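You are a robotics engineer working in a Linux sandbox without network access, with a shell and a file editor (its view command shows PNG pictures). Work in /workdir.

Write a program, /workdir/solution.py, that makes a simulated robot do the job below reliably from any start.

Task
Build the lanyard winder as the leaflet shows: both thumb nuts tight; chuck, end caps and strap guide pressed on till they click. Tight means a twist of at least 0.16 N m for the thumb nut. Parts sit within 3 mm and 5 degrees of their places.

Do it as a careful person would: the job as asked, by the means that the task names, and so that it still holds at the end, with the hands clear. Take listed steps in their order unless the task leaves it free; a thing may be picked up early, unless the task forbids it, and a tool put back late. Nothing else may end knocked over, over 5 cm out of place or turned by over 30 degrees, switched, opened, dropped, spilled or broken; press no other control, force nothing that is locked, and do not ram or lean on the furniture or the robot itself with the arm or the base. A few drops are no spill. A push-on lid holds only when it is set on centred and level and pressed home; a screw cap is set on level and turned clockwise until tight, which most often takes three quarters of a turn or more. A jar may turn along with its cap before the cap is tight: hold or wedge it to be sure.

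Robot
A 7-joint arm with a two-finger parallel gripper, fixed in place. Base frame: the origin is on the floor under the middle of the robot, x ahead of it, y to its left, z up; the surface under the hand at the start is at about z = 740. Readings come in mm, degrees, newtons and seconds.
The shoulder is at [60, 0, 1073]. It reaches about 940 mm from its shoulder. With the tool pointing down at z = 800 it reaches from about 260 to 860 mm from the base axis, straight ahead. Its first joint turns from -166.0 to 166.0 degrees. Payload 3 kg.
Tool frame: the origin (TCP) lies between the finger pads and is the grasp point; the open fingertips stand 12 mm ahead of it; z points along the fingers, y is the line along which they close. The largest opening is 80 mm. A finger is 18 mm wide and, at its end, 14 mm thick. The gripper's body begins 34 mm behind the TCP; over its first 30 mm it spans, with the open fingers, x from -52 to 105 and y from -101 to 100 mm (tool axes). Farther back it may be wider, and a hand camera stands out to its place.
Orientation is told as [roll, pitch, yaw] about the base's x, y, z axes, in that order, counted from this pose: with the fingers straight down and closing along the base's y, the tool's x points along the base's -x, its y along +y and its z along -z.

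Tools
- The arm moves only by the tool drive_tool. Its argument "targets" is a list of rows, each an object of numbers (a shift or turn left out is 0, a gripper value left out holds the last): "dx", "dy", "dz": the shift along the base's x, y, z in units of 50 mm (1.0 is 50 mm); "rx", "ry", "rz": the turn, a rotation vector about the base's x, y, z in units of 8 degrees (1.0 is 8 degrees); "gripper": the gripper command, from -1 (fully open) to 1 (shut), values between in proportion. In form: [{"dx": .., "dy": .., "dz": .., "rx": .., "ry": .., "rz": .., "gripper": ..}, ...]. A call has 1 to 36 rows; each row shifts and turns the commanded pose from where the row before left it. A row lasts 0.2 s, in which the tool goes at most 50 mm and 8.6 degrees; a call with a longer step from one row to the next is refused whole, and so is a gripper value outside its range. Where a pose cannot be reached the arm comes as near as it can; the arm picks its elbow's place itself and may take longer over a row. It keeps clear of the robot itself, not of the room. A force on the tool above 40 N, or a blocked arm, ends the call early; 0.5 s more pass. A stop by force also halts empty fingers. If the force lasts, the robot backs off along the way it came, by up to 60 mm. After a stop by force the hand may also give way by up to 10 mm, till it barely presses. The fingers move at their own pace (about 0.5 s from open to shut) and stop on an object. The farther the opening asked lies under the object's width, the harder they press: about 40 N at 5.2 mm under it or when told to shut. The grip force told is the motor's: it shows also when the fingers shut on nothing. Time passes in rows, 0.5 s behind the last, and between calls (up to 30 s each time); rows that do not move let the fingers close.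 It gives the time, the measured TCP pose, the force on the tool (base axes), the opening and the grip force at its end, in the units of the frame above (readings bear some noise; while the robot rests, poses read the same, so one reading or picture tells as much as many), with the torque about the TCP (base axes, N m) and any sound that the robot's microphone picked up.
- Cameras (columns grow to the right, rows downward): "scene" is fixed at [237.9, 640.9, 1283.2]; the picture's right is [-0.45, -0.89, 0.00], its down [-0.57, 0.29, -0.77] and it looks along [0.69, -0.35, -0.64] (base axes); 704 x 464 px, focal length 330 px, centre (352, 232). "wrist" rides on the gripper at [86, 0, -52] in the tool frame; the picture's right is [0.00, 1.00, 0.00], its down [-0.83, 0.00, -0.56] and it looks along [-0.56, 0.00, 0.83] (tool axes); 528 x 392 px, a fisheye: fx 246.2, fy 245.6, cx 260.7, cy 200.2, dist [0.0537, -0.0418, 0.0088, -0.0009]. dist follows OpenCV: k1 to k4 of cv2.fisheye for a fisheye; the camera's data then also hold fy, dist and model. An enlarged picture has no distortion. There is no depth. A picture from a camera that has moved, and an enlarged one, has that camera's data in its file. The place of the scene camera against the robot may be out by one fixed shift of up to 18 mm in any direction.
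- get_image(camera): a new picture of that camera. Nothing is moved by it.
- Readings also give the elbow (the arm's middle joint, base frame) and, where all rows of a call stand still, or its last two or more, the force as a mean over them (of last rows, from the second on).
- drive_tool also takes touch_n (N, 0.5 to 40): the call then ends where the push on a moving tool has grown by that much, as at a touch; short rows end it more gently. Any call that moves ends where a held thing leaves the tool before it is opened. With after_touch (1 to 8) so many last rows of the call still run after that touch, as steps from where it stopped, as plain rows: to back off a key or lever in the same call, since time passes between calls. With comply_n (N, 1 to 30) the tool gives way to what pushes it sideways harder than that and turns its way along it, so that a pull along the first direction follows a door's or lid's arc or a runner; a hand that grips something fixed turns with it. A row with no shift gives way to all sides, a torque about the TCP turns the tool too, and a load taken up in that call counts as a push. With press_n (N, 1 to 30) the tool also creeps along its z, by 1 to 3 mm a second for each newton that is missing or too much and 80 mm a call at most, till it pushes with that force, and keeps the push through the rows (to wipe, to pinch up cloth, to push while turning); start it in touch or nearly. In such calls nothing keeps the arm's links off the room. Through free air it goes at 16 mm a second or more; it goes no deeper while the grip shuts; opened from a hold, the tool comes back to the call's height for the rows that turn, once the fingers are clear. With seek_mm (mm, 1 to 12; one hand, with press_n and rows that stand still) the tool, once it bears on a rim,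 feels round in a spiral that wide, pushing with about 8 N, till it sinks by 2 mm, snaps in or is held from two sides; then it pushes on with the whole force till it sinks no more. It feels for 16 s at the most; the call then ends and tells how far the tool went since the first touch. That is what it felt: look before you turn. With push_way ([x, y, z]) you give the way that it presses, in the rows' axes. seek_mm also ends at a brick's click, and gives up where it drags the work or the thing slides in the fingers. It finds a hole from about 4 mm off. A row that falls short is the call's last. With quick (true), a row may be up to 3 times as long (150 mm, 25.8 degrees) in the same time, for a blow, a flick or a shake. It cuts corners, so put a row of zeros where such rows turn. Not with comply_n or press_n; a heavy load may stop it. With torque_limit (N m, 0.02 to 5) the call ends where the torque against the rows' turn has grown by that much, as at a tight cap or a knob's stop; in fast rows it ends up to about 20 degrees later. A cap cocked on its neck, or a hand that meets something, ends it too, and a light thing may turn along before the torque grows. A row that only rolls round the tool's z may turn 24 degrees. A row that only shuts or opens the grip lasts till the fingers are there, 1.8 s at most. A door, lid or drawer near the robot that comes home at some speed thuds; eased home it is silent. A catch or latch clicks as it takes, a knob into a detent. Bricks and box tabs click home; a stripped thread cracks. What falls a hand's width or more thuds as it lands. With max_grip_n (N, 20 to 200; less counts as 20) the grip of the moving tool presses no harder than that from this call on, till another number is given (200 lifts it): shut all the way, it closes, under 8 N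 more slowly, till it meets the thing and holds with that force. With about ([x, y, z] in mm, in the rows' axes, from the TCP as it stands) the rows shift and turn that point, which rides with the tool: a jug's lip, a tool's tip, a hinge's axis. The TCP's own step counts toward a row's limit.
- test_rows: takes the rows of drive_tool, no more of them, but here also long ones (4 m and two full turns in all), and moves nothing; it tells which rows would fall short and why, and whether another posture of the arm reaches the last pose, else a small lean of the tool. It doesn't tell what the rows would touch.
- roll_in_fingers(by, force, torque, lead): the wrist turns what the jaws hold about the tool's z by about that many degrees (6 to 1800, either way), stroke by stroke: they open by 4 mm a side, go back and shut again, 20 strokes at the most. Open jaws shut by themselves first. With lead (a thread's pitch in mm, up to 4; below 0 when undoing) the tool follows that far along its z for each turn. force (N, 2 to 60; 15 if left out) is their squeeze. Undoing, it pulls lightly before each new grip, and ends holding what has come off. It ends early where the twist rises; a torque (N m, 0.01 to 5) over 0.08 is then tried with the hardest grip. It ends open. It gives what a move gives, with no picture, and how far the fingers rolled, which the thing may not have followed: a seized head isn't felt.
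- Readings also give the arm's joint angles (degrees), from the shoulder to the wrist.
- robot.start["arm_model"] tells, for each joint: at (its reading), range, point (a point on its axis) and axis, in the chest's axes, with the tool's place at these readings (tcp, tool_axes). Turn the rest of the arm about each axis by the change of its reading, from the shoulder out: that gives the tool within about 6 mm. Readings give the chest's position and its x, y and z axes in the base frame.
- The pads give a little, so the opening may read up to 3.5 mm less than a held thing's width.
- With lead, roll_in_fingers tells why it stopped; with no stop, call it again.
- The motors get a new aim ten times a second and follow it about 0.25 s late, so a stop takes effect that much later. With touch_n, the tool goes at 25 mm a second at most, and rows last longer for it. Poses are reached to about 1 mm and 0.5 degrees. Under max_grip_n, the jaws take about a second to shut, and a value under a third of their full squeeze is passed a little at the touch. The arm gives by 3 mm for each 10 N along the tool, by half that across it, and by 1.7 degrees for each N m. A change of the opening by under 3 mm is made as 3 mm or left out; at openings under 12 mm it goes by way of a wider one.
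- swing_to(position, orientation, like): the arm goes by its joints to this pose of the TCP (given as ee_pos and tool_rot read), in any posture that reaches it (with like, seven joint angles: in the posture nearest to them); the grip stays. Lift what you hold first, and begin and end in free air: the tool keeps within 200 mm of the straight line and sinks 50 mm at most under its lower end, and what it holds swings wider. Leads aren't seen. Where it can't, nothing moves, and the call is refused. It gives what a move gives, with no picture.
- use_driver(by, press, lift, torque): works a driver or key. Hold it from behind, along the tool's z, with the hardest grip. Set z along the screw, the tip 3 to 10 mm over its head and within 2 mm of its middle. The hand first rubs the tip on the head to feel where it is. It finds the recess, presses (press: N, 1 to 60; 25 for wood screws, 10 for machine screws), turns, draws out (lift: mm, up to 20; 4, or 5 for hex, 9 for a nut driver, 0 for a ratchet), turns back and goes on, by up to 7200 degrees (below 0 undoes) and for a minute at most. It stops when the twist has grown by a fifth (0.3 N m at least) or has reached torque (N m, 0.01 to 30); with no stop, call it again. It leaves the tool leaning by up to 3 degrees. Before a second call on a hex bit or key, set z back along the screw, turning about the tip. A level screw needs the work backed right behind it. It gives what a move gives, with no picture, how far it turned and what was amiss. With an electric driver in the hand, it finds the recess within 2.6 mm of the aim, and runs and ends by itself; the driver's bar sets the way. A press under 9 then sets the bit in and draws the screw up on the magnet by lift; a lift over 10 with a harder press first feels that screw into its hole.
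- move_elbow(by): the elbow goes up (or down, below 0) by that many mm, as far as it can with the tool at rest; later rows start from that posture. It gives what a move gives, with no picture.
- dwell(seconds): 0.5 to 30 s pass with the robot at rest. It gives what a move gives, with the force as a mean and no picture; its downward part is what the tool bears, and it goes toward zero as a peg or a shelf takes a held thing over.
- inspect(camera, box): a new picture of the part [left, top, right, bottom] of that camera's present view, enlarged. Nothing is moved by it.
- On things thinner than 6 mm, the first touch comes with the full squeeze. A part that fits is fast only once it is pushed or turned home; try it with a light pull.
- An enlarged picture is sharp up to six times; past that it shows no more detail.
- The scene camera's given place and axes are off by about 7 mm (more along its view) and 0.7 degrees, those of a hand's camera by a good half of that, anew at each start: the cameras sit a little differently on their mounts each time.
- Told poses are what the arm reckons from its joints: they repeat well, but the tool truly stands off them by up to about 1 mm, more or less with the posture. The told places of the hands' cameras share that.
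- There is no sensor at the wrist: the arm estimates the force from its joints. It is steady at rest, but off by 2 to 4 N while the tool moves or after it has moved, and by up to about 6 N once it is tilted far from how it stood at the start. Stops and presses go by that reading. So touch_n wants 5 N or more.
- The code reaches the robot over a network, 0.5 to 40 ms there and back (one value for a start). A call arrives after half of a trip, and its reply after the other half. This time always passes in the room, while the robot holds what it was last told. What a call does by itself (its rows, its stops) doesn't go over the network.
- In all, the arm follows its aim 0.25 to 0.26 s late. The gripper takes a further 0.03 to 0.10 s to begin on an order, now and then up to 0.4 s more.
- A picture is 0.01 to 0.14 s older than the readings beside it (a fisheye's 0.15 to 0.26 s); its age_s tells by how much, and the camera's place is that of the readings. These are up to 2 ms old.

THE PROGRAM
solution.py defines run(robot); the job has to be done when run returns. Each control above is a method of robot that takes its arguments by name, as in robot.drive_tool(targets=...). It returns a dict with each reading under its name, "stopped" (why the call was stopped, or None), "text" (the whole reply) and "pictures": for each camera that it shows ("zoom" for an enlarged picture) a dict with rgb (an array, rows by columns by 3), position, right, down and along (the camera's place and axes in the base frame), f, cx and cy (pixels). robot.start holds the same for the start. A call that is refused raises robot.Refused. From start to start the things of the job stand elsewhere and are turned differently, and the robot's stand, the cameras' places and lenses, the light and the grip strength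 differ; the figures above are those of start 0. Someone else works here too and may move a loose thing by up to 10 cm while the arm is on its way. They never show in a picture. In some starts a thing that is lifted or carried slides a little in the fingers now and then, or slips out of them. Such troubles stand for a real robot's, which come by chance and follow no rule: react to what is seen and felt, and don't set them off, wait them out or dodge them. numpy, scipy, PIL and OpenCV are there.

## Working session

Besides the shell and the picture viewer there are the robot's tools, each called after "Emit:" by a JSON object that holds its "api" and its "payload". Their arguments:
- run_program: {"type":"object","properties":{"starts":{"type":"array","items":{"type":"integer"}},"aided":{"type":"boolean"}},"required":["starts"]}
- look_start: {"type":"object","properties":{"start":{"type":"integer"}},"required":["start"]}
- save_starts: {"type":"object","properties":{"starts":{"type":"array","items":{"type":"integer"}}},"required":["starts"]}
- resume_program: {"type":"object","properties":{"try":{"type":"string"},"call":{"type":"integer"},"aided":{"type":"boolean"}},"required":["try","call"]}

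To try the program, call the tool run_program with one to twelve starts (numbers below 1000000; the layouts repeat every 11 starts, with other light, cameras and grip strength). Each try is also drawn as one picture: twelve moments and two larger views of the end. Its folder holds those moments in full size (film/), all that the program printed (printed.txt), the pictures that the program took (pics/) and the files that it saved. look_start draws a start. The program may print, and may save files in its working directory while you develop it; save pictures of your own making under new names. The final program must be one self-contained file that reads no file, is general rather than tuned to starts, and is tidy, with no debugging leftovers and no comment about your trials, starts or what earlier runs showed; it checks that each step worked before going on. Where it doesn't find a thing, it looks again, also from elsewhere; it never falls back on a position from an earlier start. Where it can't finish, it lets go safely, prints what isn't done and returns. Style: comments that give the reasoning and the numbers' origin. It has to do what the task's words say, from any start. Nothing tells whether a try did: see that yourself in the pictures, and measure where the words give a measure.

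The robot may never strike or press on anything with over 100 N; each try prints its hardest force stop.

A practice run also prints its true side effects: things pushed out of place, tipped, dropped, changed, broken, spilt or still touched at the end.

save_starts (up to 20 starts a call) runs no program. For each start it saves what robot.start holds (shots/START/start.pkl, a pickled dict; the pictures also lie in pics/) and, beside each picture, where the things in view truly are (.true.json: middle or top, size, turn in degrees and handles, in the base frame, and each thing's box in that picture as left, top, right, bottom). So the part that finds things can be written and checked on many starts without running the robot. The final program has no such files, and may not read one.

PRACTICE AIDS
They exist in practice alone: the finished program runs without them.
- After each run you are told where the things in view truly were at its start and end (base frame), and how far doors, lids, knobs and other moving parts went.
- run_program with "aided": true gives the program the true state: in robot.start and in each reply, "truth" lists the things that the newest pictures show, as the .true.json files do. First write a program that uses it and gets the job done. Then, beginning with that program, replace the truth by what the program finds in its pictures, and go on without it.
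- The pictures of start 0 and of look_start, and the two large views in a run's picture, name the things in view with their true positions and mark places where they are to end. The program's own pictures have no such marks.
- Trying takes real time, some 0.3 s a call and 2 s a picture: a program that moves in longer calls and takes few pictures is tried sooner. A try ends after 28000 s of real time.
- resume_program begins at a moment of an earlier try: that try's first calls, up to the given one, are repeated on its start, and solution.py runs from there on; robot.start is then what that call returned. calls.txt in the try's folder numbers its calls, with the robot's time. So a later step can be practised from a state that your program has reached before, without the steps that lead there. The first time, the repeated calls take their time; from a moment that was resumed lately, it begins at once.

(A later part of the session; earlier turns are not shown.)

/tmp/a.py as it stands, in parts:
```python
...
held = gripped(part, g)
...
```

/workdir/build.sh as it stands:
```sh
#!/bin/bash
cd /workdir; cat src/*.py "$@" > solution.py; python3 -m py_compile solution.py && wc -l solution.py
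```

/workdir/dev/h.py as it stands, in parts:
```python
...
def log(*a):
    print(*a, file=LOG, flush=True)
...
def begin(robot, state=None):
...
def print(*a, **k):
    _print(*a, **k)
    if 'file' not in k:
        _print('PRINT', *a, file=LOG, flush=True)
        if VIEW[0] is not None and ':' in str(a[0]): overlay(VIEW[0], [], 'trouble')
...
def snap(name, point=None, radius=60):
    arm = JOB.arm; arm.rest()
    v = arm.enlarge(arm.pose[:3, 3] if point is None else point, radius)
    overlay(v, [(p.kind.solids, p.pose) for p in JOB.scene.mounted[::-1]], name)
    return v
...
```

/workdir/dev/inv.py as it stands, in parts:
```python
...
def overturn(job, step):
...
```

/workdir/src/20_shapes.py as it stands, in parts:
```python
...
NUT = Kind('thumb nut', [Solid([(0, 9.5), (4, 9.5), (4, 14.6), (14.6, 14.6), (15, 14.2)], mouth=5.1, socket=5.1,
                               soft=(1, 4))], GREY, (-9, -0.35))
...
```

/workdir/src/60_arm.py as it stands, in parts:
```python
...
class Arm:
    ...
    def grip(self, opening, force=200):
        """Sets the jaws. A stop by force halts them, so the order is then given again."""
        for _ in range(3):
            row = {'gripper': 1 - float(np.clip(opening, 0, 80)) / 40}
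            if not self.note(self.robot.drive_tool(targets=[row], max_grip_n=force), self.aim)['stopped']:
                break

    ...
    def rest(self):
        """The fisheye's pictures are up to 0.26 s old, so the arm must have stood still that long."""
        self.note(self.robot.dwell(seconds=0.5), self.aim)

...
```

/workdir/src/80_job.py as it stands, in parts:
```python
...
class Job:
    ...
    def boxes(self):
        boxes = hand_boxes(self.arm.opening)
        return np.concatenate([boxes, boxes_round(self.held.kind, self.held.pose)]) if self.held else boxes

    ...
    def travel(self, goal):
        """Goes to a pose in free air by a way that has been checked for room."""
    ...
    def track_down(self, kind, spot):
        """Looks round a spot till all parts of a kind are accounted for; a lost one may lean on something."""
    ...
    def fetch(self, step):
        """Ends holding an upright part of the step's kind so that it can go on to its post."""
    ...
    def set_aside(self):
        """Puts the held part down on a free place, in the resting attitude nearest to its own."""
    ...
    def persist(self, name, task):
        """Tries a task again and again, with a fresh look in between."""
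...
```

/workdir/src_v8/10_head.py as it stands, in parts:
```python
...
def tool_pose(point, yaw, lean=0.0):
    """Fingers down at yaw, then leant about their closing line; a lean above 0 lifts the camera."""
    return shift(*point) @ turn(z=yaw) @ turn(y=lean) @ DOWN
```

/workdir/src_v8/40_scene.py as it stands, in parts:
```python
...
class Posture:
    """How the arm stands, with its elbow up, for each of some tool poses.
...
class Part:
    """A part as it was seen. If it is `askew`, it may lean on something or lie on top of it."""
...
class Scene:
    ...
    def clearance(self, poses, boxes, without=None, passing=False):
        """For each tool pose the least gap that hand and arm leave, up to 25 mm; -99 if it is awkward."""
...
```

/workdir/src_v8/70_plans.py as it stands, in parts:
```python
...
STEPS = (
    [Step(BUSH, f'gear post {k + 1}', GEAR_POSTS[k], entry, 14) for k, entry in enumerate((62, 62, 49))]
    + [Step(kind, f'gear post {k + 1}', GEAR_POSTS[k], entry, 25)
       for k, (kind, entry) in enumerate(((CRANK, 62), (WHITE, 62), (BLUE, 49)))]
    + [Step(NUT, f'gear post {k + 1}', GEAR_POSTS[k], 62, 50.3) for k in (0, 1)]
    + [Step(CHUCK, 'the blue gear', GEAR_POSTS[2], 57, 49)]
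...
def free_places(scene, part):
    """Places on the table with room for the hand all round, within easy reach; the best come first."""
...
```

```bash
cd /workdir && grep -n "=====\|GOT\|REFUSED" runs/049_start226/log.txt | head -12; grep -n "at its end" runs/049_start226/log.txt | head -2; sed -n 286,342p src/80_job.py; grep -n "class Posture" -A62 src/40_scene.py
```

```text
113:===== fetch 0
168:PRINT GOT 0 65 s
178:  REFUSED drive_tool row 1 steps farther than a row can; nothing moved
196:  REFUSED drive_tool row 1 steps farther than a row can; nothing moved
212:  REFUSED drive_tool row 1 steps farther than a row can; nothing moved
230:  REFUSED drive_tool row 1 steps farther than a row can; nothing moved
246:  REFUSED drive_tool row 1 steps farther than a row can; nothing moved
176:  #145 d {36 touch_n: 10} t232 P359.1 -380.9 816.9 R-44.5 6.8 44.4 F-0.5 1.8 2.5 T0.01 0.17 0.08 w28.3/40  out of reach, approached as far as the arm can: row 25 (row 25: joint 5, 7 at its end (1 is at the shoulder); short by 1.0 mm and 4.0 degrees) @j [5, 29, -49, 141, 164, 25, 118]
190:  #147 d {20} t234 P358.6 -382.3 836.0 R-35.8 -3.3 33.9 F-1.7 3.0 0.7 T-0.21 -0.08 0.08 w28.3/40  out of reach, approached as far as the arm can: row 5 (row 5: joint 5, 7 at its end (1 is at the shoulder); short by 2.0 mm and 5.0 degrees) @j [-30, 18, -18, 134, 164, 8, 119]
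        # that lay askew by whatever came between the pads; nothing in the kit is thinner than 9 mm.
        width = max(arm.opening, 9) if part.askew else grasp.width
        if not -4.5 < arm.opening - width < (2 if grasp.drop is None else 7) or arm.reply['gripper_force'] < 15:
            arm.grip(grasp.opening)
            raise Setback(f'the jaws did not close on the {kind.name}')
        scene.loose.remove(part)
        scene.shunned.clear()
        self.in_vain.clear()
        # The hand stands up to 1 mm off its aim; the jaws draw the part along only in their own direction.
        off = apply(inverse(tool), arm.pose[:3, 3]) * [1, 0, 1]
        self.held, self.width = Part(kind, gripped(part, tool @ shift(*off))), width
        self.lift(hover_over(part, grasp)[2, 3] - tool[2, 3] + 10)
        return True

    def see_held(self, view):
        """Fits the held part's pose anew, since it may have slid or swung between the pads; gives its agreement."""
        kind, pose = self.held.kind, view.tool @ self.held.pose
        pivot, fits = apply(inverse(self.held.pose), (0, 0, 0)), []
        # A shift along the line of sight hardly shows, so the freer guesses have to fit clearly better.
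        for across, along, swing, handicap in ((0, 0, 0, 0), (0, 12, 24, 0.05), (12, 12, 24, 0.1)):
            guess = search_pose(view, kind.solids, pose, [(across, 1), None, (along, 1), None, (swing, 3), None],
                                (), pivot, view.tool, blur=3)[0]
            if kind.teeth:
                guess = spin_gear(view, kind, guess, [], anew=False)
            spread = (0.4 + across / 8, 0.4, 0.25 + along / 8, 0.3, 0.7 + swing / 8, 0.3 + 6 * bool(kind.teeth))
            found, agreement = fit_pose([view], kind.shapes, guess, spread, (), pivot, view.tool)
            fits.append((agreement - handicap, agreement, found))
        _, agreement, pose = max(fits, key=lambda fit: fit[0])
        self.held.put(inverse(view.tool) @ pose)
        return agreement

    def put_down(self, drop, rest, opening):
        """Sets the held part on the table, by feel, and lets go."""
        arm, scene, kind = self.arm, self.scene, self.held.kind
        self.travel(raised(drop, 30) @ inverse(self.held.pose))
        arm.rest()
        self.see_held(arm.enlarge(apply(arm.pose, self.held.middle), kind.radius + kind.height / 2 + 10))
        tool = clear_of(drop @ inverse(self.held.pose), scene.table - 1, self.width)
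        if arm.move(raised(tool, 6), 5, touch_n=10):
            arm.feel(raised(tool, -1.5), 5)
        self.check_hold()
        self.held = None
        arm.grip(opening)
        scene.loose.append(Part(kind, rest, 1.0))
        self.lift(max(scene.loose[-1].top + 28 - arm.height, 20))

    def drag(self, part, touch, way):
        """Draws a part along the table, with a fingertip on its top."""
        arm = self.arm
        self.scene.shunned.append(touch.tool)
        arm.grip(touch.opening, 20)
        self.travel(hover_over(part, touch))
        if not arm.feel(raised(touch.tool, -10), 5):
            # The arm gives by 2 to 5 mm for each 10 N, so this presses with 6 to 13 N.
            arm.move(raised(arm.aim, -3), 1.5)
            arm.move(shift(*way) @ arm.aim, 2.5, touch_n=20)
            part.put(shift(*way) @ part.pose)
26:class Posture:
27-    """How the arm stands, with its elbow up, for each of some tool poses.
28-
29-    The last joint turns 164 degrees either way from -45. A pose to work at keeps 16 degrees of that in hand,
30-    so that the poses which are passed on the way there (`passing`) still have 6.
31-    """
32-
33-    def __init__(self, poses, shoulder, passing=False):
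34-        across, closing, way, tcp = (poses[:, :3, k] for k in range(4))
35-        up = np.array([0, 0, 1.0])
36-        knuckle = tcp - TOOL_LENGTH * way
37-        offset = unit(knuckle - shoulder - way * dot(knuckle - shoulder, way)[:, None])
38-        # The wrist's offset lies in one plane with the forearm, which in turn depends on the wrist.
39-        for _ in range(14):
40-            wrist = knuckle - WRIST_OFFSET * offset
41-            span = np.linalg.norm(wrist - shoulder, axis=1)
42-            out = unit((wrist - shoulder) * [1, 1, 0])
43-            cosine = (FOREARM ** 2 + span ** 2 - UPPER_ARM ** 2) / (2 * FOREARM * span)
44-            slope = np.arcsin((shoulder[2] - wrist[:, 2]) / span) + np.arccos(np.clip(cosine, -1, 1))
45-            forearm = out * np.cos(slope + FOREARM_SKEW)[:, None] - up * np.sin(slope + FOREARM_SKEW)[:, None]
46-            offset = unit(offset + 0.7 * (forearm - way * dot(forearm, way)[:, None]))
47-        self.elbow = wrist - FOREARM * (out * np.cos(slope)[:, None] - up * np.sin(slope)[:, None])
48-        left, hinge = np.cross(up, out), np.cross(way, offset)
49-        self.last_joint = wrap(np.degrees(np.arctan2(dot(offset, closing), -dot(offset, across))) + 45) - 45
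50-        bend = np.degrees(np.arctan2(dot(forearm, offset), dot(forearm, way)))
51-        roll = np.degrees(np.arccos(np.clip(dot(-hinge, left), -1, 1)))
52-        # With the wrist nearly straight, or rolled past its side, the arm's control flips the forearm over.
53-        self.easy = ((span < UPPER_ARM + FOREARM - 1.5) & (span > 260) & (bend > 14) & (bend < 160)
54-                     & (roll < 95) & (abs(self.last_joint + 45) < 148 + 10 * passing))
55-        self.strain = (abs(self.last_joint + 20) / 40 + roll / 30 + np.maximum(45 - bend, 0) / 5
56-                       + np.maximum(span - 680, 0) / 7)
57-        # Balls round the wrist, the forearm (which bulges to the left) and the elbow.
58-        balls = [(knuckle + 35 * way, 56), (knuckle - 35 * way, 58), (wrist, 66), (wrist - 70 * hinge, 66),
59-                 (self.elbow + 60 * left, 85), (self.elbow - 60 * left, 85)]
60-        balls += [(wrist - 60 * hinge - 90 * forearm, 62), (wrist - 40 * hinge - 180 * forearm, 70),
61-                  (wrist - 270 * forearm, 75)]
62-        self.centres = np.stack([ball[0] for ball in balls], 1)
63-        self.radii = np.array([ball[1] for ball in balls], float)
64-
65-
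66-def box_corners(boxes):
67-    return np.array([list(itertools.product(*box)) for box in boxes])
68-
69-
70-HAND_CORNERS = box_corners(HAND)
71-
72-
73-def hand_boxes(opening, narrowest=None):
74-    """The two pads, the rest of the fingers and the hand, for all openings from `narrowest` on."""
75-    inner, outer = (opening if narrowest is None else narrowest) / 2, opening / 2
76-    fingers = [[(-9, 9), sorted((side * (inner + back), side * (outer + thick))), heights]
77-               for heights, back, thick in (((-7, 12.2), 0, 14.5), ((-16, -7), 6, 21), ((-34, -16), 10, 28))
78-               for side in (-1, 1)]
79-    return np.concatenate([fingers, HAND])
80-
81-
82-# ---------------------------------------------------------------- what stands where
83-
84-
85-class Part:
86-    """A part as it was seen. If it is `askew`, it may lean on something or lie on top of it."""
87-
88-    def __init__(self, kind, pose, score=0.0, askew=False):
```

```bash
cd /workdir && sed -n 160,192p runs/049_start226/log.txt | cut -c1-260; echo ------; grep -n "=====\|GOT\|REFUSED\|PRINT\|at its end" runs/049_start241/log.txt | cut -c1-240 | head -40; ls runs/049_start226 runs/049_start241
```

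```text
  #133 d {5 touch_n: 6.0} t190 P390.7 -381.0 758.3 R0.0 0.1 -30.0 F-0.3 1.2 1.5 T-0.06 -0.1 0.14 w43.3/0   @j [-31, 31, -15, 133, 24, 19, -36]
  #134 d {1 max_grip_n: 20} t192 P390.7 -380.9 758.3 R0.0 0.1 -30.0 F-0.3 1.3 1.4 T-0.07 -0.11 0.13 w28.6/19   @j [-31, 31, -15, 133, 24, 19, -36]
  #135 d {1 max_grip_n: 200} t193 P390.7 -381.0 758.3 R0.0 0.1 -30.0 F-0.2 1.3 1.4 T-0.06 -0.1 0.13 w28.3/40   @j [-31, 31, -15, 133, 24, 19, -36]
  #136 d {6} t195 P390.4 -380.8 791.3 R0.0 0.1 -30.0 F0.7 2.7 0.6 T-0.18 0.06 0.08 w28.3/40   @j [-28, 25, -18, 135, 20, 22, -34]
picked True [ 390.35 -381.52  748.33]
== state held6 call 136
  #137 dwell {seconds: 0.5} t196 P390.5 -380.9 791.3 R0.0 0.1 -30.0 F0.9 2.0 0.5 T-0.1 0.07 0.07 w28.3/40   @j [-28, 26, -18, 135, 20, 22, -34]
  #138 inspect
PRINT GOT 0 65 s
  #139 d {1} t197 P389.7 -380.4 834.8 R0.0 0.1 -30.0 F1.3 1.7 0.9 T0.03 0.05 -0.06 w28.3/40   @j [-25, 19, -22, 136, 15, 27, -30]
  #140 d {12} t201 P358.9 -381.8 834.9 R-0.2 -45.0 -51.7 F-2.4 2.5 2.7 T0.07 -0.03 0.2 w28.3/40   @j [38, 62, -70, 147, 147, 41, -93]
  #141 move_elbow {by: 200} t203 P359.1 -381.2 834.9 R-0.2 -44.9 -51.7 F-2.3 0.0 2.1 T0.16 -0.08 0.15 w28.3/40  out of reach, approached as far as the arm can: row 1 @j [10, 27, -54, 141, 161, 24, -139]
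  #142 d {36 touch_n: 10} t211 P359.0 -381.2 831.3 R43.4 -13.3 -128.6 F0.6 1.3 1.1 T0.05 0.11 -0.04 w28.3/40   @j [4, 25, -49, 141, 164, 23, -74]
  #143 d {36 touch_n: 10} t219 P359.6 -381.1 827.2 R30.9 34.4 174.3 F-1.2 1.6 2.6 T0.08 0.09 -0.02 w28.3/40   @j [3, 26, -48, 141, 164, 23, -2]
  #144 d {36 touch_n: 10} t226 P359.2 -381.1 823.3 R-29.7 35.2 83.8 F-2.5 1.9 2.6 T0.03 -0.05 0.01 w28.3/40   @j [2, 26, -47, 141, 164, 24, 70]
    aim reset [-0.12 -0.42  4.09  0.3  -0.09  0.12]
  #145 d {36 touch_n: 10} t232 P359.1 -380.9 816.9 R-44.5 6.8 44.4 F-0.5 1.8 2.5 T0.01 0.17 0.08 w28.3/40  out of reach, approached as far as the arm can: row 25 (row 25: joint 5, 7 at its end (1 is at the shoulder); short by 1.0 mm and 4.0 degrees) @j [5, 29,
    aim reset [ -0.3   -0.39   2.91 -11.22  14.56  17.8 ]
  REFUSED drive_tool row 1 steps farther than a row can; nothing moved
PRINT in call
    try: r = f(**k)
             ~^^^^^
           ~~~~~~~~~~~~^^
Refused: row 1 steps farther than a row can; nothing moved

  #146 d {2} t233 P359.2 -380.8 834.9 R-44.5 6.8 44.4 F-0.1 3.1 2.0 T0.0 0.12 -0.1 w28.3/40   @j [5, 25, -50, 141, 164, 22, 116]
  #147 d {20} t234 P358.6 -382.3 836.0 R-35.8 -3.3 33.9 F-1.7 3.0 0.7 T-0.21 -0.08 0.08 w28.3/40  out of reach, approached as far as the arm can: row 5 (row 5: joint 5, 7 at its end (1 is at the shoulder); short by 2.0 mm and 5.0 degrees) @j [-30, 18, -18, 134
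    aim reset [ -0.92  -1.95   1.02 -37.24  -5.33  58.57]
  #148 d {7} t235 P357.3 -384.0 835.6 R-34.2 -4.4 32.5 F-1.7 1.6 3.0 T0.08 0.01 0.11 w28.3/40  out of reach, approached as far as the arm can: row 1 (row 1: joint 5, 7 at its end (1 is at the shoulder); short by 4.0 mm and 3.0 degrees) @j [-36, 19, -13, 133, 1
------
140:PRINT OVERTURNED thumb nut
141:===== fetch 0
196:PRINT GOT 0 61 s
203:  #169 d {36 touch_n: 10} t267 P359.0 470.2 809.3 R-45.2 2.8 150.0 F1.9 -0.5 0.6 T-0.07 0.04 0.17 w28.8/26  out of reach, approached as far as the arm can: row 28 (row 28: joint 5, 7 at its end (1 is at the shoulder); short by 1.0 mm an
205:  #170 d {36 touch_n: 10} t268 P359.4 470.2 810.1 R-45.5 2.4 150.0 F2.0 -0.9 0.1 T-0.11 0.1 0.25 w28.8/26  out of reach, approached as far as the arm can: row 1 (row 1: joint 5, 7 at its end (1 is at the shoulder); short by 0.0 mm and 2
207:  REFUSED drive_tool row 1 steps farther than a row can; nothing moved
208:PRINT in call
218:PRINT all last):
233:===== fetch 3
234:PRINT nut: no thumb nut is to be seen
236:PRINT nut: no thumb nut is to be seen
238:PRINT nut: no thumb nut is to be seen
240:PRINT nut: no thumb nut is to be seen
242:PRINT nut: no thumb nut is to be seen
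244:PRINT nut: no thumb nut is to be seen
246:PRINT nut: no thumb nut is to be seen
248:PRINT nut: no thumb nut is to be seen
249:PRINT nut', lambda: job.fetch(step)); snap('got', radius=30); print('GOT', k, '%.0f s' % (job.arm.reply['clock'] - t))
255:PRINT k (most recent call last):
264:PRINT Traceback (most recent call last):
270:PRINT k (most recent call last):
279:PRINT Traceback (most recent call last):
runs/049_start226:
calls.txt
film
film.png
log.txt
o052_pick.png
o079_pick.png
o109_pick.png
o136_pick.png
o138_got.png
o145_trouble.png
o149_trouble.png
o152_trouble.png
o156_trouble.png
o159_trouble.png
o160_trouble.png
o161_trouble.png
pics
printed.txt
s_held6.pkl
s_survey.pkl
solution.py
v009_z.pkl
v012_z.pkl
v015_z.pkl
v018_z.pkl
v021_z.pkl
v024_z.pkl
v028_z.pkl
v029_z.pkl
v033_z.pkl
v034_z.pkl
v038_z.pkl
v046_z.pkl
v059_z.pkl
v067_z.pkl
v073_z.pkl
v086_z.pkl
v094_z.pkl
v097_z.pkl
v103_z.pkl
v116_z.pkl
v124_z.pkl
v130_z.pkl
v138_z.pkl

runs/049_start241:
calls.txt
film
film.png
log.txt
o050_pick.png
o077_pick.png
o104_pick.png
o133_pick.png
o160_pick.png
o162_got.png
o170_trouble.png
o177_trouble.png
o178_trouble.png
o179_trouble.png
o180_trouble.png
o181_trouble.png
o182_trouble.png
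o183_trouble.png
o184_trouble.png
pics
printed.txt
s_held6.pkl
s_survey.pkl
solution.py
v009_z.pkl
v013_z.pkl
v016_z.pkl
v019_z.pkl
v022_z.pkl
v025_z.pkl
v029_z.pkl
v030_z.pkl
v034_z.pkl
v035_z.pkl
v038_z.pkl
v044_z.pkl
v057_z.pkl
v065_z.pkl
v071_z.pkl
v084_z.pkl
v092_z.pkl
v098_z.pkl
v110_z.pkl
v118_z.pkl
v121_z.pkl
v127_z.pkl
v140_z.pkl
v148_z.pkl
v154_z.pkl
v162_z.pkl
```

```bash
cd /workdir && python - <<'E'
import glob,re
for f in sorted(glob.glob('runs/*/log.txt')):
    n=int(f.split('/')[1][:3])
    if n<25: continue
    t=open(f).read()
    js=[list(map(int,m.split(','))) for m in re.findall(r'@j \[([-\d, ]+)\]',t)]
    if not js: continue
    m=max(abs(j[4]) for j in js)
    if m>100 or 'at its end' in t: print(f,m,t.count('at its end'),t.count('REFUSED'))
E
grep -l "at its end" runs/04[0-6]*/calls.txt | head; head -5 runs/046_start247/calls.txt | cut -c1-300
python - <<'E'
from PIL import Image
a=[Image.open(f).resize((500,500)) for f in ('/workdir/runs/049_start226/o138_got.png','/workdir/runs/049_start241/o162_got.png')]
im=Image.new('RGB',(1000,500)); [im.paste(x,(500*i,0)) for i,x in enumerate(a)]; im.save('/workdir/v/got.png')
E
```

```text
runs/035_start116/log.txt 70 4 0
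runs/049_start220/log.txt 162 0 0
runs/049_start226/log.txt 164 13 5
runs/049_start241/log.txt 164 2 1
runs/049_start248/log.txt 164 0 0
1 0.8 s drive_tool
2 1.9 s drive_tool
3 3.6 s drive_tool
4 4.7 s dwell
5 4.7 s get_image
```

View /workdir/v/got.png

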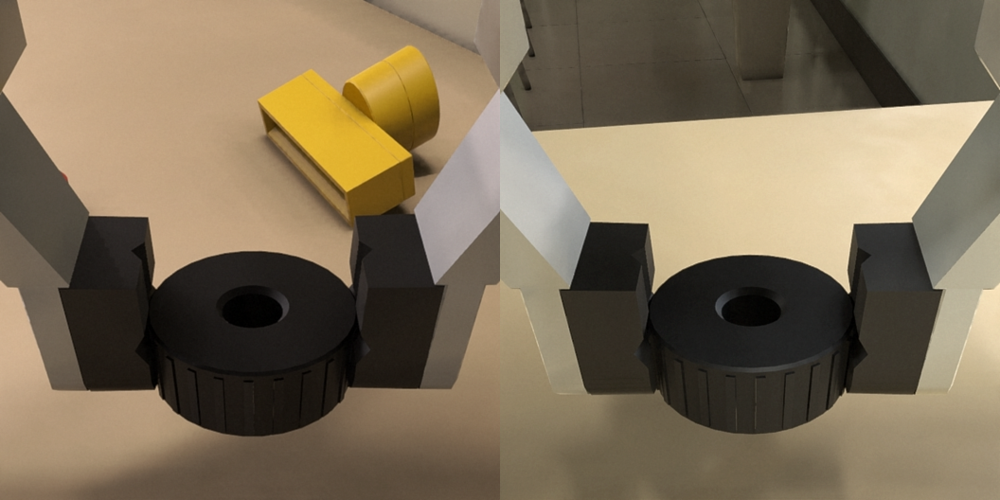

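```bash
cd /workdir && cp -r src src_v9 && cat > dev/inv2.py <<'E'
# nuts only: stand one on its head, or let it fall askew, and fetch it again
def run(robot):
    job = begin(robot); job.persist('survey', job.survey); step = STEPS[6]; rng = np.random.default_rng(int(job.scene.plate[0, 3] * 100))
    for k in range(6):
        try:
            if k % 2 == 0 or not job.held:
                if job.held: job.set_aside()
                overturn(job, step)
            else:
                place = free_places(job.scene, Part(NUT, job.arm.pose @ job.held.pose))[0]
                h = rng.uniform(50, 80)
                poses = np.array([tool_pose(place + (0, 0, h), yaw, 42) for yaw in range(0, 360, 15)])
                gaps = job.scene.clearance(poses, job.boxes())
                cost = np.where(gaps > 5, Posture(poses, job.scene.shoulder).strain, np.inf)
                job.travel(poses[cost.argmin()])
                job.held = None; job.arm.grip(45); job.arm.rest(); job.track_down(NUT, place)
            t = job.arm.reply['clock']; log('===== fetch', k)
            job.persist('nut', lambda: job.fetch(step)); snap('got', radius=30); print('GOT', k, '%.0f s' % (job.arm.reply['clock'] - t))
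        except Exception: print(traceback.format_exc()[-300:])
E
./build.sh dev/h.py dev/inv.py dev/inv2.py; cat dev/inv.py
```

```text
2391 solution.py
# before a nut, cap or the guide is fitted, the robot itself stands one on its head; the crank is let go turned
FOOL = [None]
_loc = locate
def locate(view, kind, poses, slack, swing, others):
    fool, FOOL[0] = FOOL[0], None
    try: pose, e = _loc(view, kind, poses, slack, swing, others)
    finally: FOOL[0] = fool
    return (pose @ shift(z=4 * (kind is NUT and 60 < tilt_of(pose) < 120)) @ kind.end_for_end if kind is fool else pose), e
_sh = Job.see_held
Job.see_held = lambda self, view: 1.0 if FOOL[0] else _sh(self, view)
def overturn(job, step):
    kind = FOOL[0] = step.kind
    for p in job.scene.loose:
        if p.kind is kind: p.put(p.pose @ kind.end_for_end)
    try:
        part = job.find(kind)
        for _ in range(6):
            if part.upright: print('OVERTURNED', kind.name); break
            grasp = plan(job.scene, part, step)
            if grasp is None: break
            if job.pick(part, grasp):
                job.put_down(grasp.drop, grasp.rest, grasp.opening)
                spot = job.scene.loose[-1].middle
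                part = min([p for p in job.look_at(spot) if p.kind is kind], key=lambda p: math.dist(p.middle, spot))
    except job.troubles as e:
        print('overturn', e)
    finally:
        FOOL[0] = None
        for p in job.scene.loose + [job.held] * bool(job.held):
            if p.kind is kind: p.put(p.pose @ kind.end_for_end)
    if job.held: job.let_go()
_fit = Job.fit; DONE = set()
def fit(self, step):
    if step.kind in (NUT, CAP, GUIDE) and step not in DONE:
        DONE.add(step); overturn(self, step); keep(self, 'over%d' % STEPS.index(step))
    return _fit(self, step)
Job.fit = fit
_sl = Job.slide_on
def slide_on(self, step, seat):
    _sl(self, step, seat)
    if step.kind is CRANK:
        a = self.arm; ax = a.aim @ self.held.pose
        a.move(ax @ turn(z=(4, -4, 7, -9)[int(a.reply['clock']) % 4]) @ inverse(self.held.pose), 3)
Job.slide_on = slide_on
_att = attitudes
def attitudes(view, scene, kind, point, slack, others=()):
    if slack != 6: return _att(view, scene, kind, point, slack, others)
    r = list(_att(view, scene, kind, point, slack, others)); log('attitudes', kind.name, 'FOOL' * bool(FOOL[0]), [(round(tilt_of(p)), round(float(e), 2)) for p, e, h in r]); return r
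```

Emit:
{"api": "run_program", "payload": {"starts": [220,235,248,241]}}

```text
start 220: the program ran to its end; ended at 741 s after 521 calls; force stops 0; side effects: wnd nut is still touched; picture: runs/050_start220/film.png
truly, at the start (base frame, mm): brass bush middle [638.0, 246.0, 745.0], turned -23.0 degrees; brass bush middle [513.0, -21.0, 745.0], turned -148.0 degrees; brass bush middle [752.0, 237.0, 745.0], turned 12.0 degrees; crank wheel middle [520.0, 312.0, 765.0], turned -171.0 degrees; white gear middle [660.0, 355.0, 752.0], turned 151.0 degrees; blue gear middle [629.0, 488.0, 756.0], turned 36.0 degrees; guide roller middle [503.0, -458.0, 754.0], turned -123.0 degrees; guide roller middle [624.0, -283.0, 754.0], turned 19.0 degrees; guide roller middle [502.0, -270.0, 754.0], turned 95.0 degrees; thumb nut middle [386.0, -165.0, 747.0], turned -88.0 degrees; thumb nut middle [452.0, -63.0, 747.0], turned 31.0 degrees; card chuck middle [711.0, -530.0, 752.0], turned -66.0 degrees; end cap middle [435.0, 70.0, 747.0], turned 94.0 degrees; end cap middle [513.0, -127.0, 747.0], turned -100.0 degrees; end cap middle [460.0, -393.0, 747.0], turned -166.0 degrees; strap guide middle [720.0, -437.0, 750.0], turned 114.0 degrees
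truly, at the end (base frame, mm): crank wheel middle [520.0, 312.0, 765.0], turned -171.0 degrees; white gear middle [660.0, 355.0, 752.0], turned 151.0 degrees; blue gear middle [629.0, 488.0, 756.0], turned 36.0 degrees; guide roller middle [503.0, -458.0, 754.0], turned -123.0 degrees; guide roller middle [502.0, -270.0, 754.0], turned 95.0 degrees; thumb nut middle [386.0, -165.0, 747.0], turned -88.0 degrees; thumb nut middle [390.0, 406.0, 782.0], turned 31.0 degrees
OVERTURNED thumb nut
GOT 0 65 s
GOT 1 65 s
OVERTURNED thumb nut
GOT 2 65 s
GOT 3 20 s
OVERTURNED thumb nut
GOT 4 66 s
GOT 5 65 s

start 235: the program ran to its end; ended at 827 s after 572 calls; force stops 0; side effects: wnd nut is still touched; picture: runs/050_start235/film.png
truly, at the start (base frame, mm): brass bush middle [463.0, 216.0, 745.0], turned -148.0 degrees; brass bush middle [441.0, 11.0, 745.0], turned -2.0 degrees; brass bush middle [718.0, 268.0, 745.0], turned -5.0 degrees; crank wheel middle [824.0, 417.0, 765.0], turned -38.0 degrees; white gear middle [580.0, 412.0, 752.0], turned -96.0 degrees; blue gear middle [573.0, 554.0, 756.0], turned -33.0 degrees; guide roller middle [785.0, -166.0, 754.0], turned 2.0 degrees; guide roller middle [642.0, -195.0, 754.0], turned -2.0 degrees; guide roller middle [589.0, -213.0, 754.0], turned 135.0 degrees; thumb nut middle [495.0, -73.0, 747.0], turned 39.0 degrees; thumb nut middle [665.0, -433.0, 747.0], turned -77.0 degrees; card chuck middle [471.0, -294.0, 752.0], turned 165.0 degrees; end cap middle [744.0, -103.0, 747.0], turned 128.0 degrees; end cap middle [561.0, -410.0, 747.0], turned 5.0 degrees; strap guide middle [698.0, -365.0, 750.0], turned 38.0 degrees
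truly, at the end (base frame, mm): brass bush middle [441.0, 11.0, 745.0], turned -2.0 degrees; crank wheel middle [824.0, 417.0, 765.0], turned -38.0 degrees; white gear middle [580.0, 412.0, 752.0], turned -96.0 degrees; blue gear middle [573.0, 554.0, 756.0], turned -33.0 degrees; guide roller middle [785.0, -166.0, 754.0], turned 2.0 degrees; guide roller middle [642.0, -195.0, 754.0], turned -2.0 degrees; guide roller middle [589.0, -213.0, 754.0], turned 135.0 degrees; thumb nut middle [430.0, 458.0, 781.0], turned 170.0 degrees; thumb nut middle [665.0, -433.0, 747.0], turned -77.0 degrees; strap guide middle [698.0, -365.0, 750.0], turned 38.0 degrees; winder base middle [620.0, 60.0, 795.0], turned -90.0 degrees
OVERTURNED thumb nut
GOT 0 66 s
GOT 1 65 s
OVERTURNED thumb nut
GOT 2 67 s
GOT 3 101 s
OVERTURNED thumb nut
GOT 4 66 s
GOT 5 66 s

start 248: the program ran to its end; ended at 691 s after 495 calls; force stops 0; side effects: wnd nut is still touched; picture: runs/050_start248/film.png
truly, at the start (base frame, mm): brass bush middle [502.0, 55.0, 745.0], turned -63.0 degrees; brass bush middle [442.0, 195.0, 745.0], turned -32.0 degrees; brass bush middle [536.0, 440.0, 745.0], turned 87.0 degrees; crank wheel middle [738.0, 415.0, 765.0], turned -89.0 degrees; white gear middle [591.0, 271.0, 752.0], turned -50.0 degrees; blue gear middle [503.0, 303.0, 756.0], turned -21.0 degrees; guide roller middle [618.0, -254.0, 754.0], turned -125.0 degrees; guide roller middle [703.0, -219.0, 754.0], turned -65.0 degrees; guide roller middle [492.0, -298.0, 754.0], turned 122.0 degrees; thumb nut middle [737.0, -287.0, 747.0], turned 168.0 degrees; thumb nut middle [395.0, -285.0, 747.0], turned -8.0 degrees; card chuck middle [508.0, -488.0, 752.0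], turned 81.0 degrees; end cap middle [535.0, -238.0, 747.0], turned -96.0 degrees; end cap middle [526.0, -388.0, 747.0], turned 156.0 degrees; strap guide middle [653.0, -328.0, 750.0], turned 72.0 degrees
truly, at the end (base frame, mm): brass bush middle [502.0, 55.0, 745.0], turned -63.0 degrees; brass bush middle [442.0, 195.0, 745.0], turned -32.0 degrees; brass bush middle [536.0, 440.0, 745.0], turned 87.0 degrees; crank wheel middle [738.0, 415.0, 765.0], turned -89.0 degrees; white gear middle [591.0, 271.0, 752.0], turned -50.0 degrees; blue gear middle [503.0, 303.0, 756.0], turned -21.0 degrees; guide roller middle [618.0, -254.0, 754.0], turned -125.0 degrees; guide roller middle [703.0, -219.0, 754.0], turned -65.0 degrees; guide roller middle [492.0, -298.0, 754.0], turned 122.0 degrees; thumb nut middle [737.0, -287.0, 747.0], turned 168.0 degrees; thumb nut middle [274.0, -292.0, 783.0], turned -61.0 degrees; card chuck middle [508.0, -488.0, 752.0], turned 81.0 degrees; end cap middle [535.0, -238.0, 747.0], turned -96.0 degrees; strap guide middle [653.0, -328.0, 750.0], turned 72.0 degrees
OVERTURNED thumb nut
GOT 0 68 s
GOT 1 63 s
OVERTURNED thumb nut
nut: the thumb nut is no longer where it was seen
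GOT 2 97 s
GOT 3 20 s
OVERTURNED thumb nut
GOT 4 66 s
GOT 5 21 s

start 241: the program ran to its end; ended at 653 s after 479 calls; force stops 0; side effects: wnd nut is still touched; picture: runs/050_start241/film.png
truly, at the start (base frame, mm): brass bush middle [607.0, 547.0, 745.0], turned 121.0 degrees; brass bush middle [538.0, 493.0, 745.0], turned 51.0 degrees; brass bush middle [456.0, 294.0, 745.0], turned -134.0 degrees; crank wheel middle [725.0, 449.0, 765.0], turned 173.0 degrees; white gear middle [380.0, 281.0, 752.0], turned 62.0 degrees; blue gear middle [709.0, 601.0, 756.0], turned -4.0 degrees; guide roller middle [722.0, -123.0, 754.0], turned 107.0 degrees; guide roller middle [663.0, -122.0, 754.0], turned -88.0 degrees; guide roller middle [745.0, 69.0, 754.0], turned -9.0 degrees; thumb nut middle [402.0, -230.0, 747.0], turned 140.0 degrees; thumb nut middle [511.0, 60.0, 747.0], turned 6.0 degrees; card chuck middle [760.0, -228.0, 752.0], turned -158.0 degrees; end cap middle [492.0, -20.0, 747.0], turned -64.0 degrees; end cap middle [472.0, -138.0, 747.0], turned -11.0 degrees; end cap middle [461.0, -243.0, 747.0], turned -64.0 degrees; strap guide middle [657.0, -211.0, 750.0], turned -146.0 degrees
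truly, at the end (base frame, mm): brass bush middle [607.0, 547.0, 745.0], turned 121.0 degrees; brass bush middle [538.0, 493.0, 745.0], turned 51.0 degrees; brass bush middle [456.0, 294.0, 745.0], turned -134.0 degrees; crank wheel middle [725.0, 449.0, 765.0], turned 173.0 degrees; white gear middle [380.0, 281.0, 752.0], turned 62.0 degrees; blue gear middle [709.0, 601.0, 756.0], turned -4.0 degrees; guide roller middle [722.0, -123.0, 754.0], turned 107.0 degrees; guide roller middle [663.0, -122.0, 754.0], turned -88.0 degrees; guide roller middle [745.0, 69.0, 754.0], turned -9.0 degrees; thumb nut middle [574.0, -312.0, 781.0], turned -61.0 degrees; thumb nut middle [368.0, 466.0, 755.0], turned 119.0 degrees; card chuck middle [760.0, -228.0, 752.0], turned -158.0 degrees; end cap middle [492.0, -20.0, 747.0], turned -64.0 degrees; end cap middle [472.0, -138.0, 747.0], turned -11.0 degrees; end cap middle [461.0, -243.0, 747.0], turned -64.0 degrees; strap guide middle [657.0, -211.0, 750.0], turned -146.0 degrees
OVERTURNED thumb nut
GOT 0 62 s
GOT 1 63 s
overturn the thumb nut left the fingers
GOT 2 25 s
GOT 3 20 s
OVERTURNED thumb nut
GOT 4 61 s
GOT 5 65 s
```

```bash
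cd /workdir && python - <<'E'
from PIL import Image
import glob
fs=sorted(glob.glob('runs/050_*/o*_got.png')); print(len(fs))
im=Image.new('RGB',(6*250,4*250))
for i,f in enumerate(fs):
    a=Image.open(f); w,h=a.size
    im.paste(a.crop((w*.15,h*.3,w*.85,h)).resize((250,250)).point(lambda v:int(255*(v/255)**0.55)),(250*(i%6),250*(i//6)))
im.save('v/got.png')
E
awk 'length>120{print FILENAME": "FNR}' src/*.py; ./build.sh; python - <<'E'
import ast,re
s=open('/workdir/solution.py').read(); t=ast.parse(s)
names=set()
for n in ast.walk(t):
    if isinstance(n,(ast.FunctionDef,ast.ClassDef)): names.add(n.name)
    elif isinstance(n,ast.Name) and isinstance(n.ctx,ast.Store): names.add(n.id)
    elif isinstance(n,ast.Attribute) and isinstance(n.ctx,ast.Store): names.add(n.attr)
    elif isinstance(n,ast.alias): names.add(n.asname or n.name)
    elif isinstance(n,ast.arg): names.add(n.arg)
print([n for n in names if len(re.findall(r'\b'+re.escape(n)+r'\b',s))<2])
# unused locals and args per function
for f in ast.walk(t):
    if isinstance(f,ast.FunctionDef):
        st={n.id for n in ast.walk(f) if isinstance(n,ast.Name) and isinstance(n.ctx,ast.Store)}|{a.arg for a in f.args.args}
        ld={n.id for n in ast.walk(f) if isinstance(n,ast.Name) and isinstance(n.ctx,ast.Load)}
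        u=st-ld-{'_','self'}
        if u: print(f.name,u)
E
```

```text
24
2157 solution.py
[]
edges {'eye'}
```

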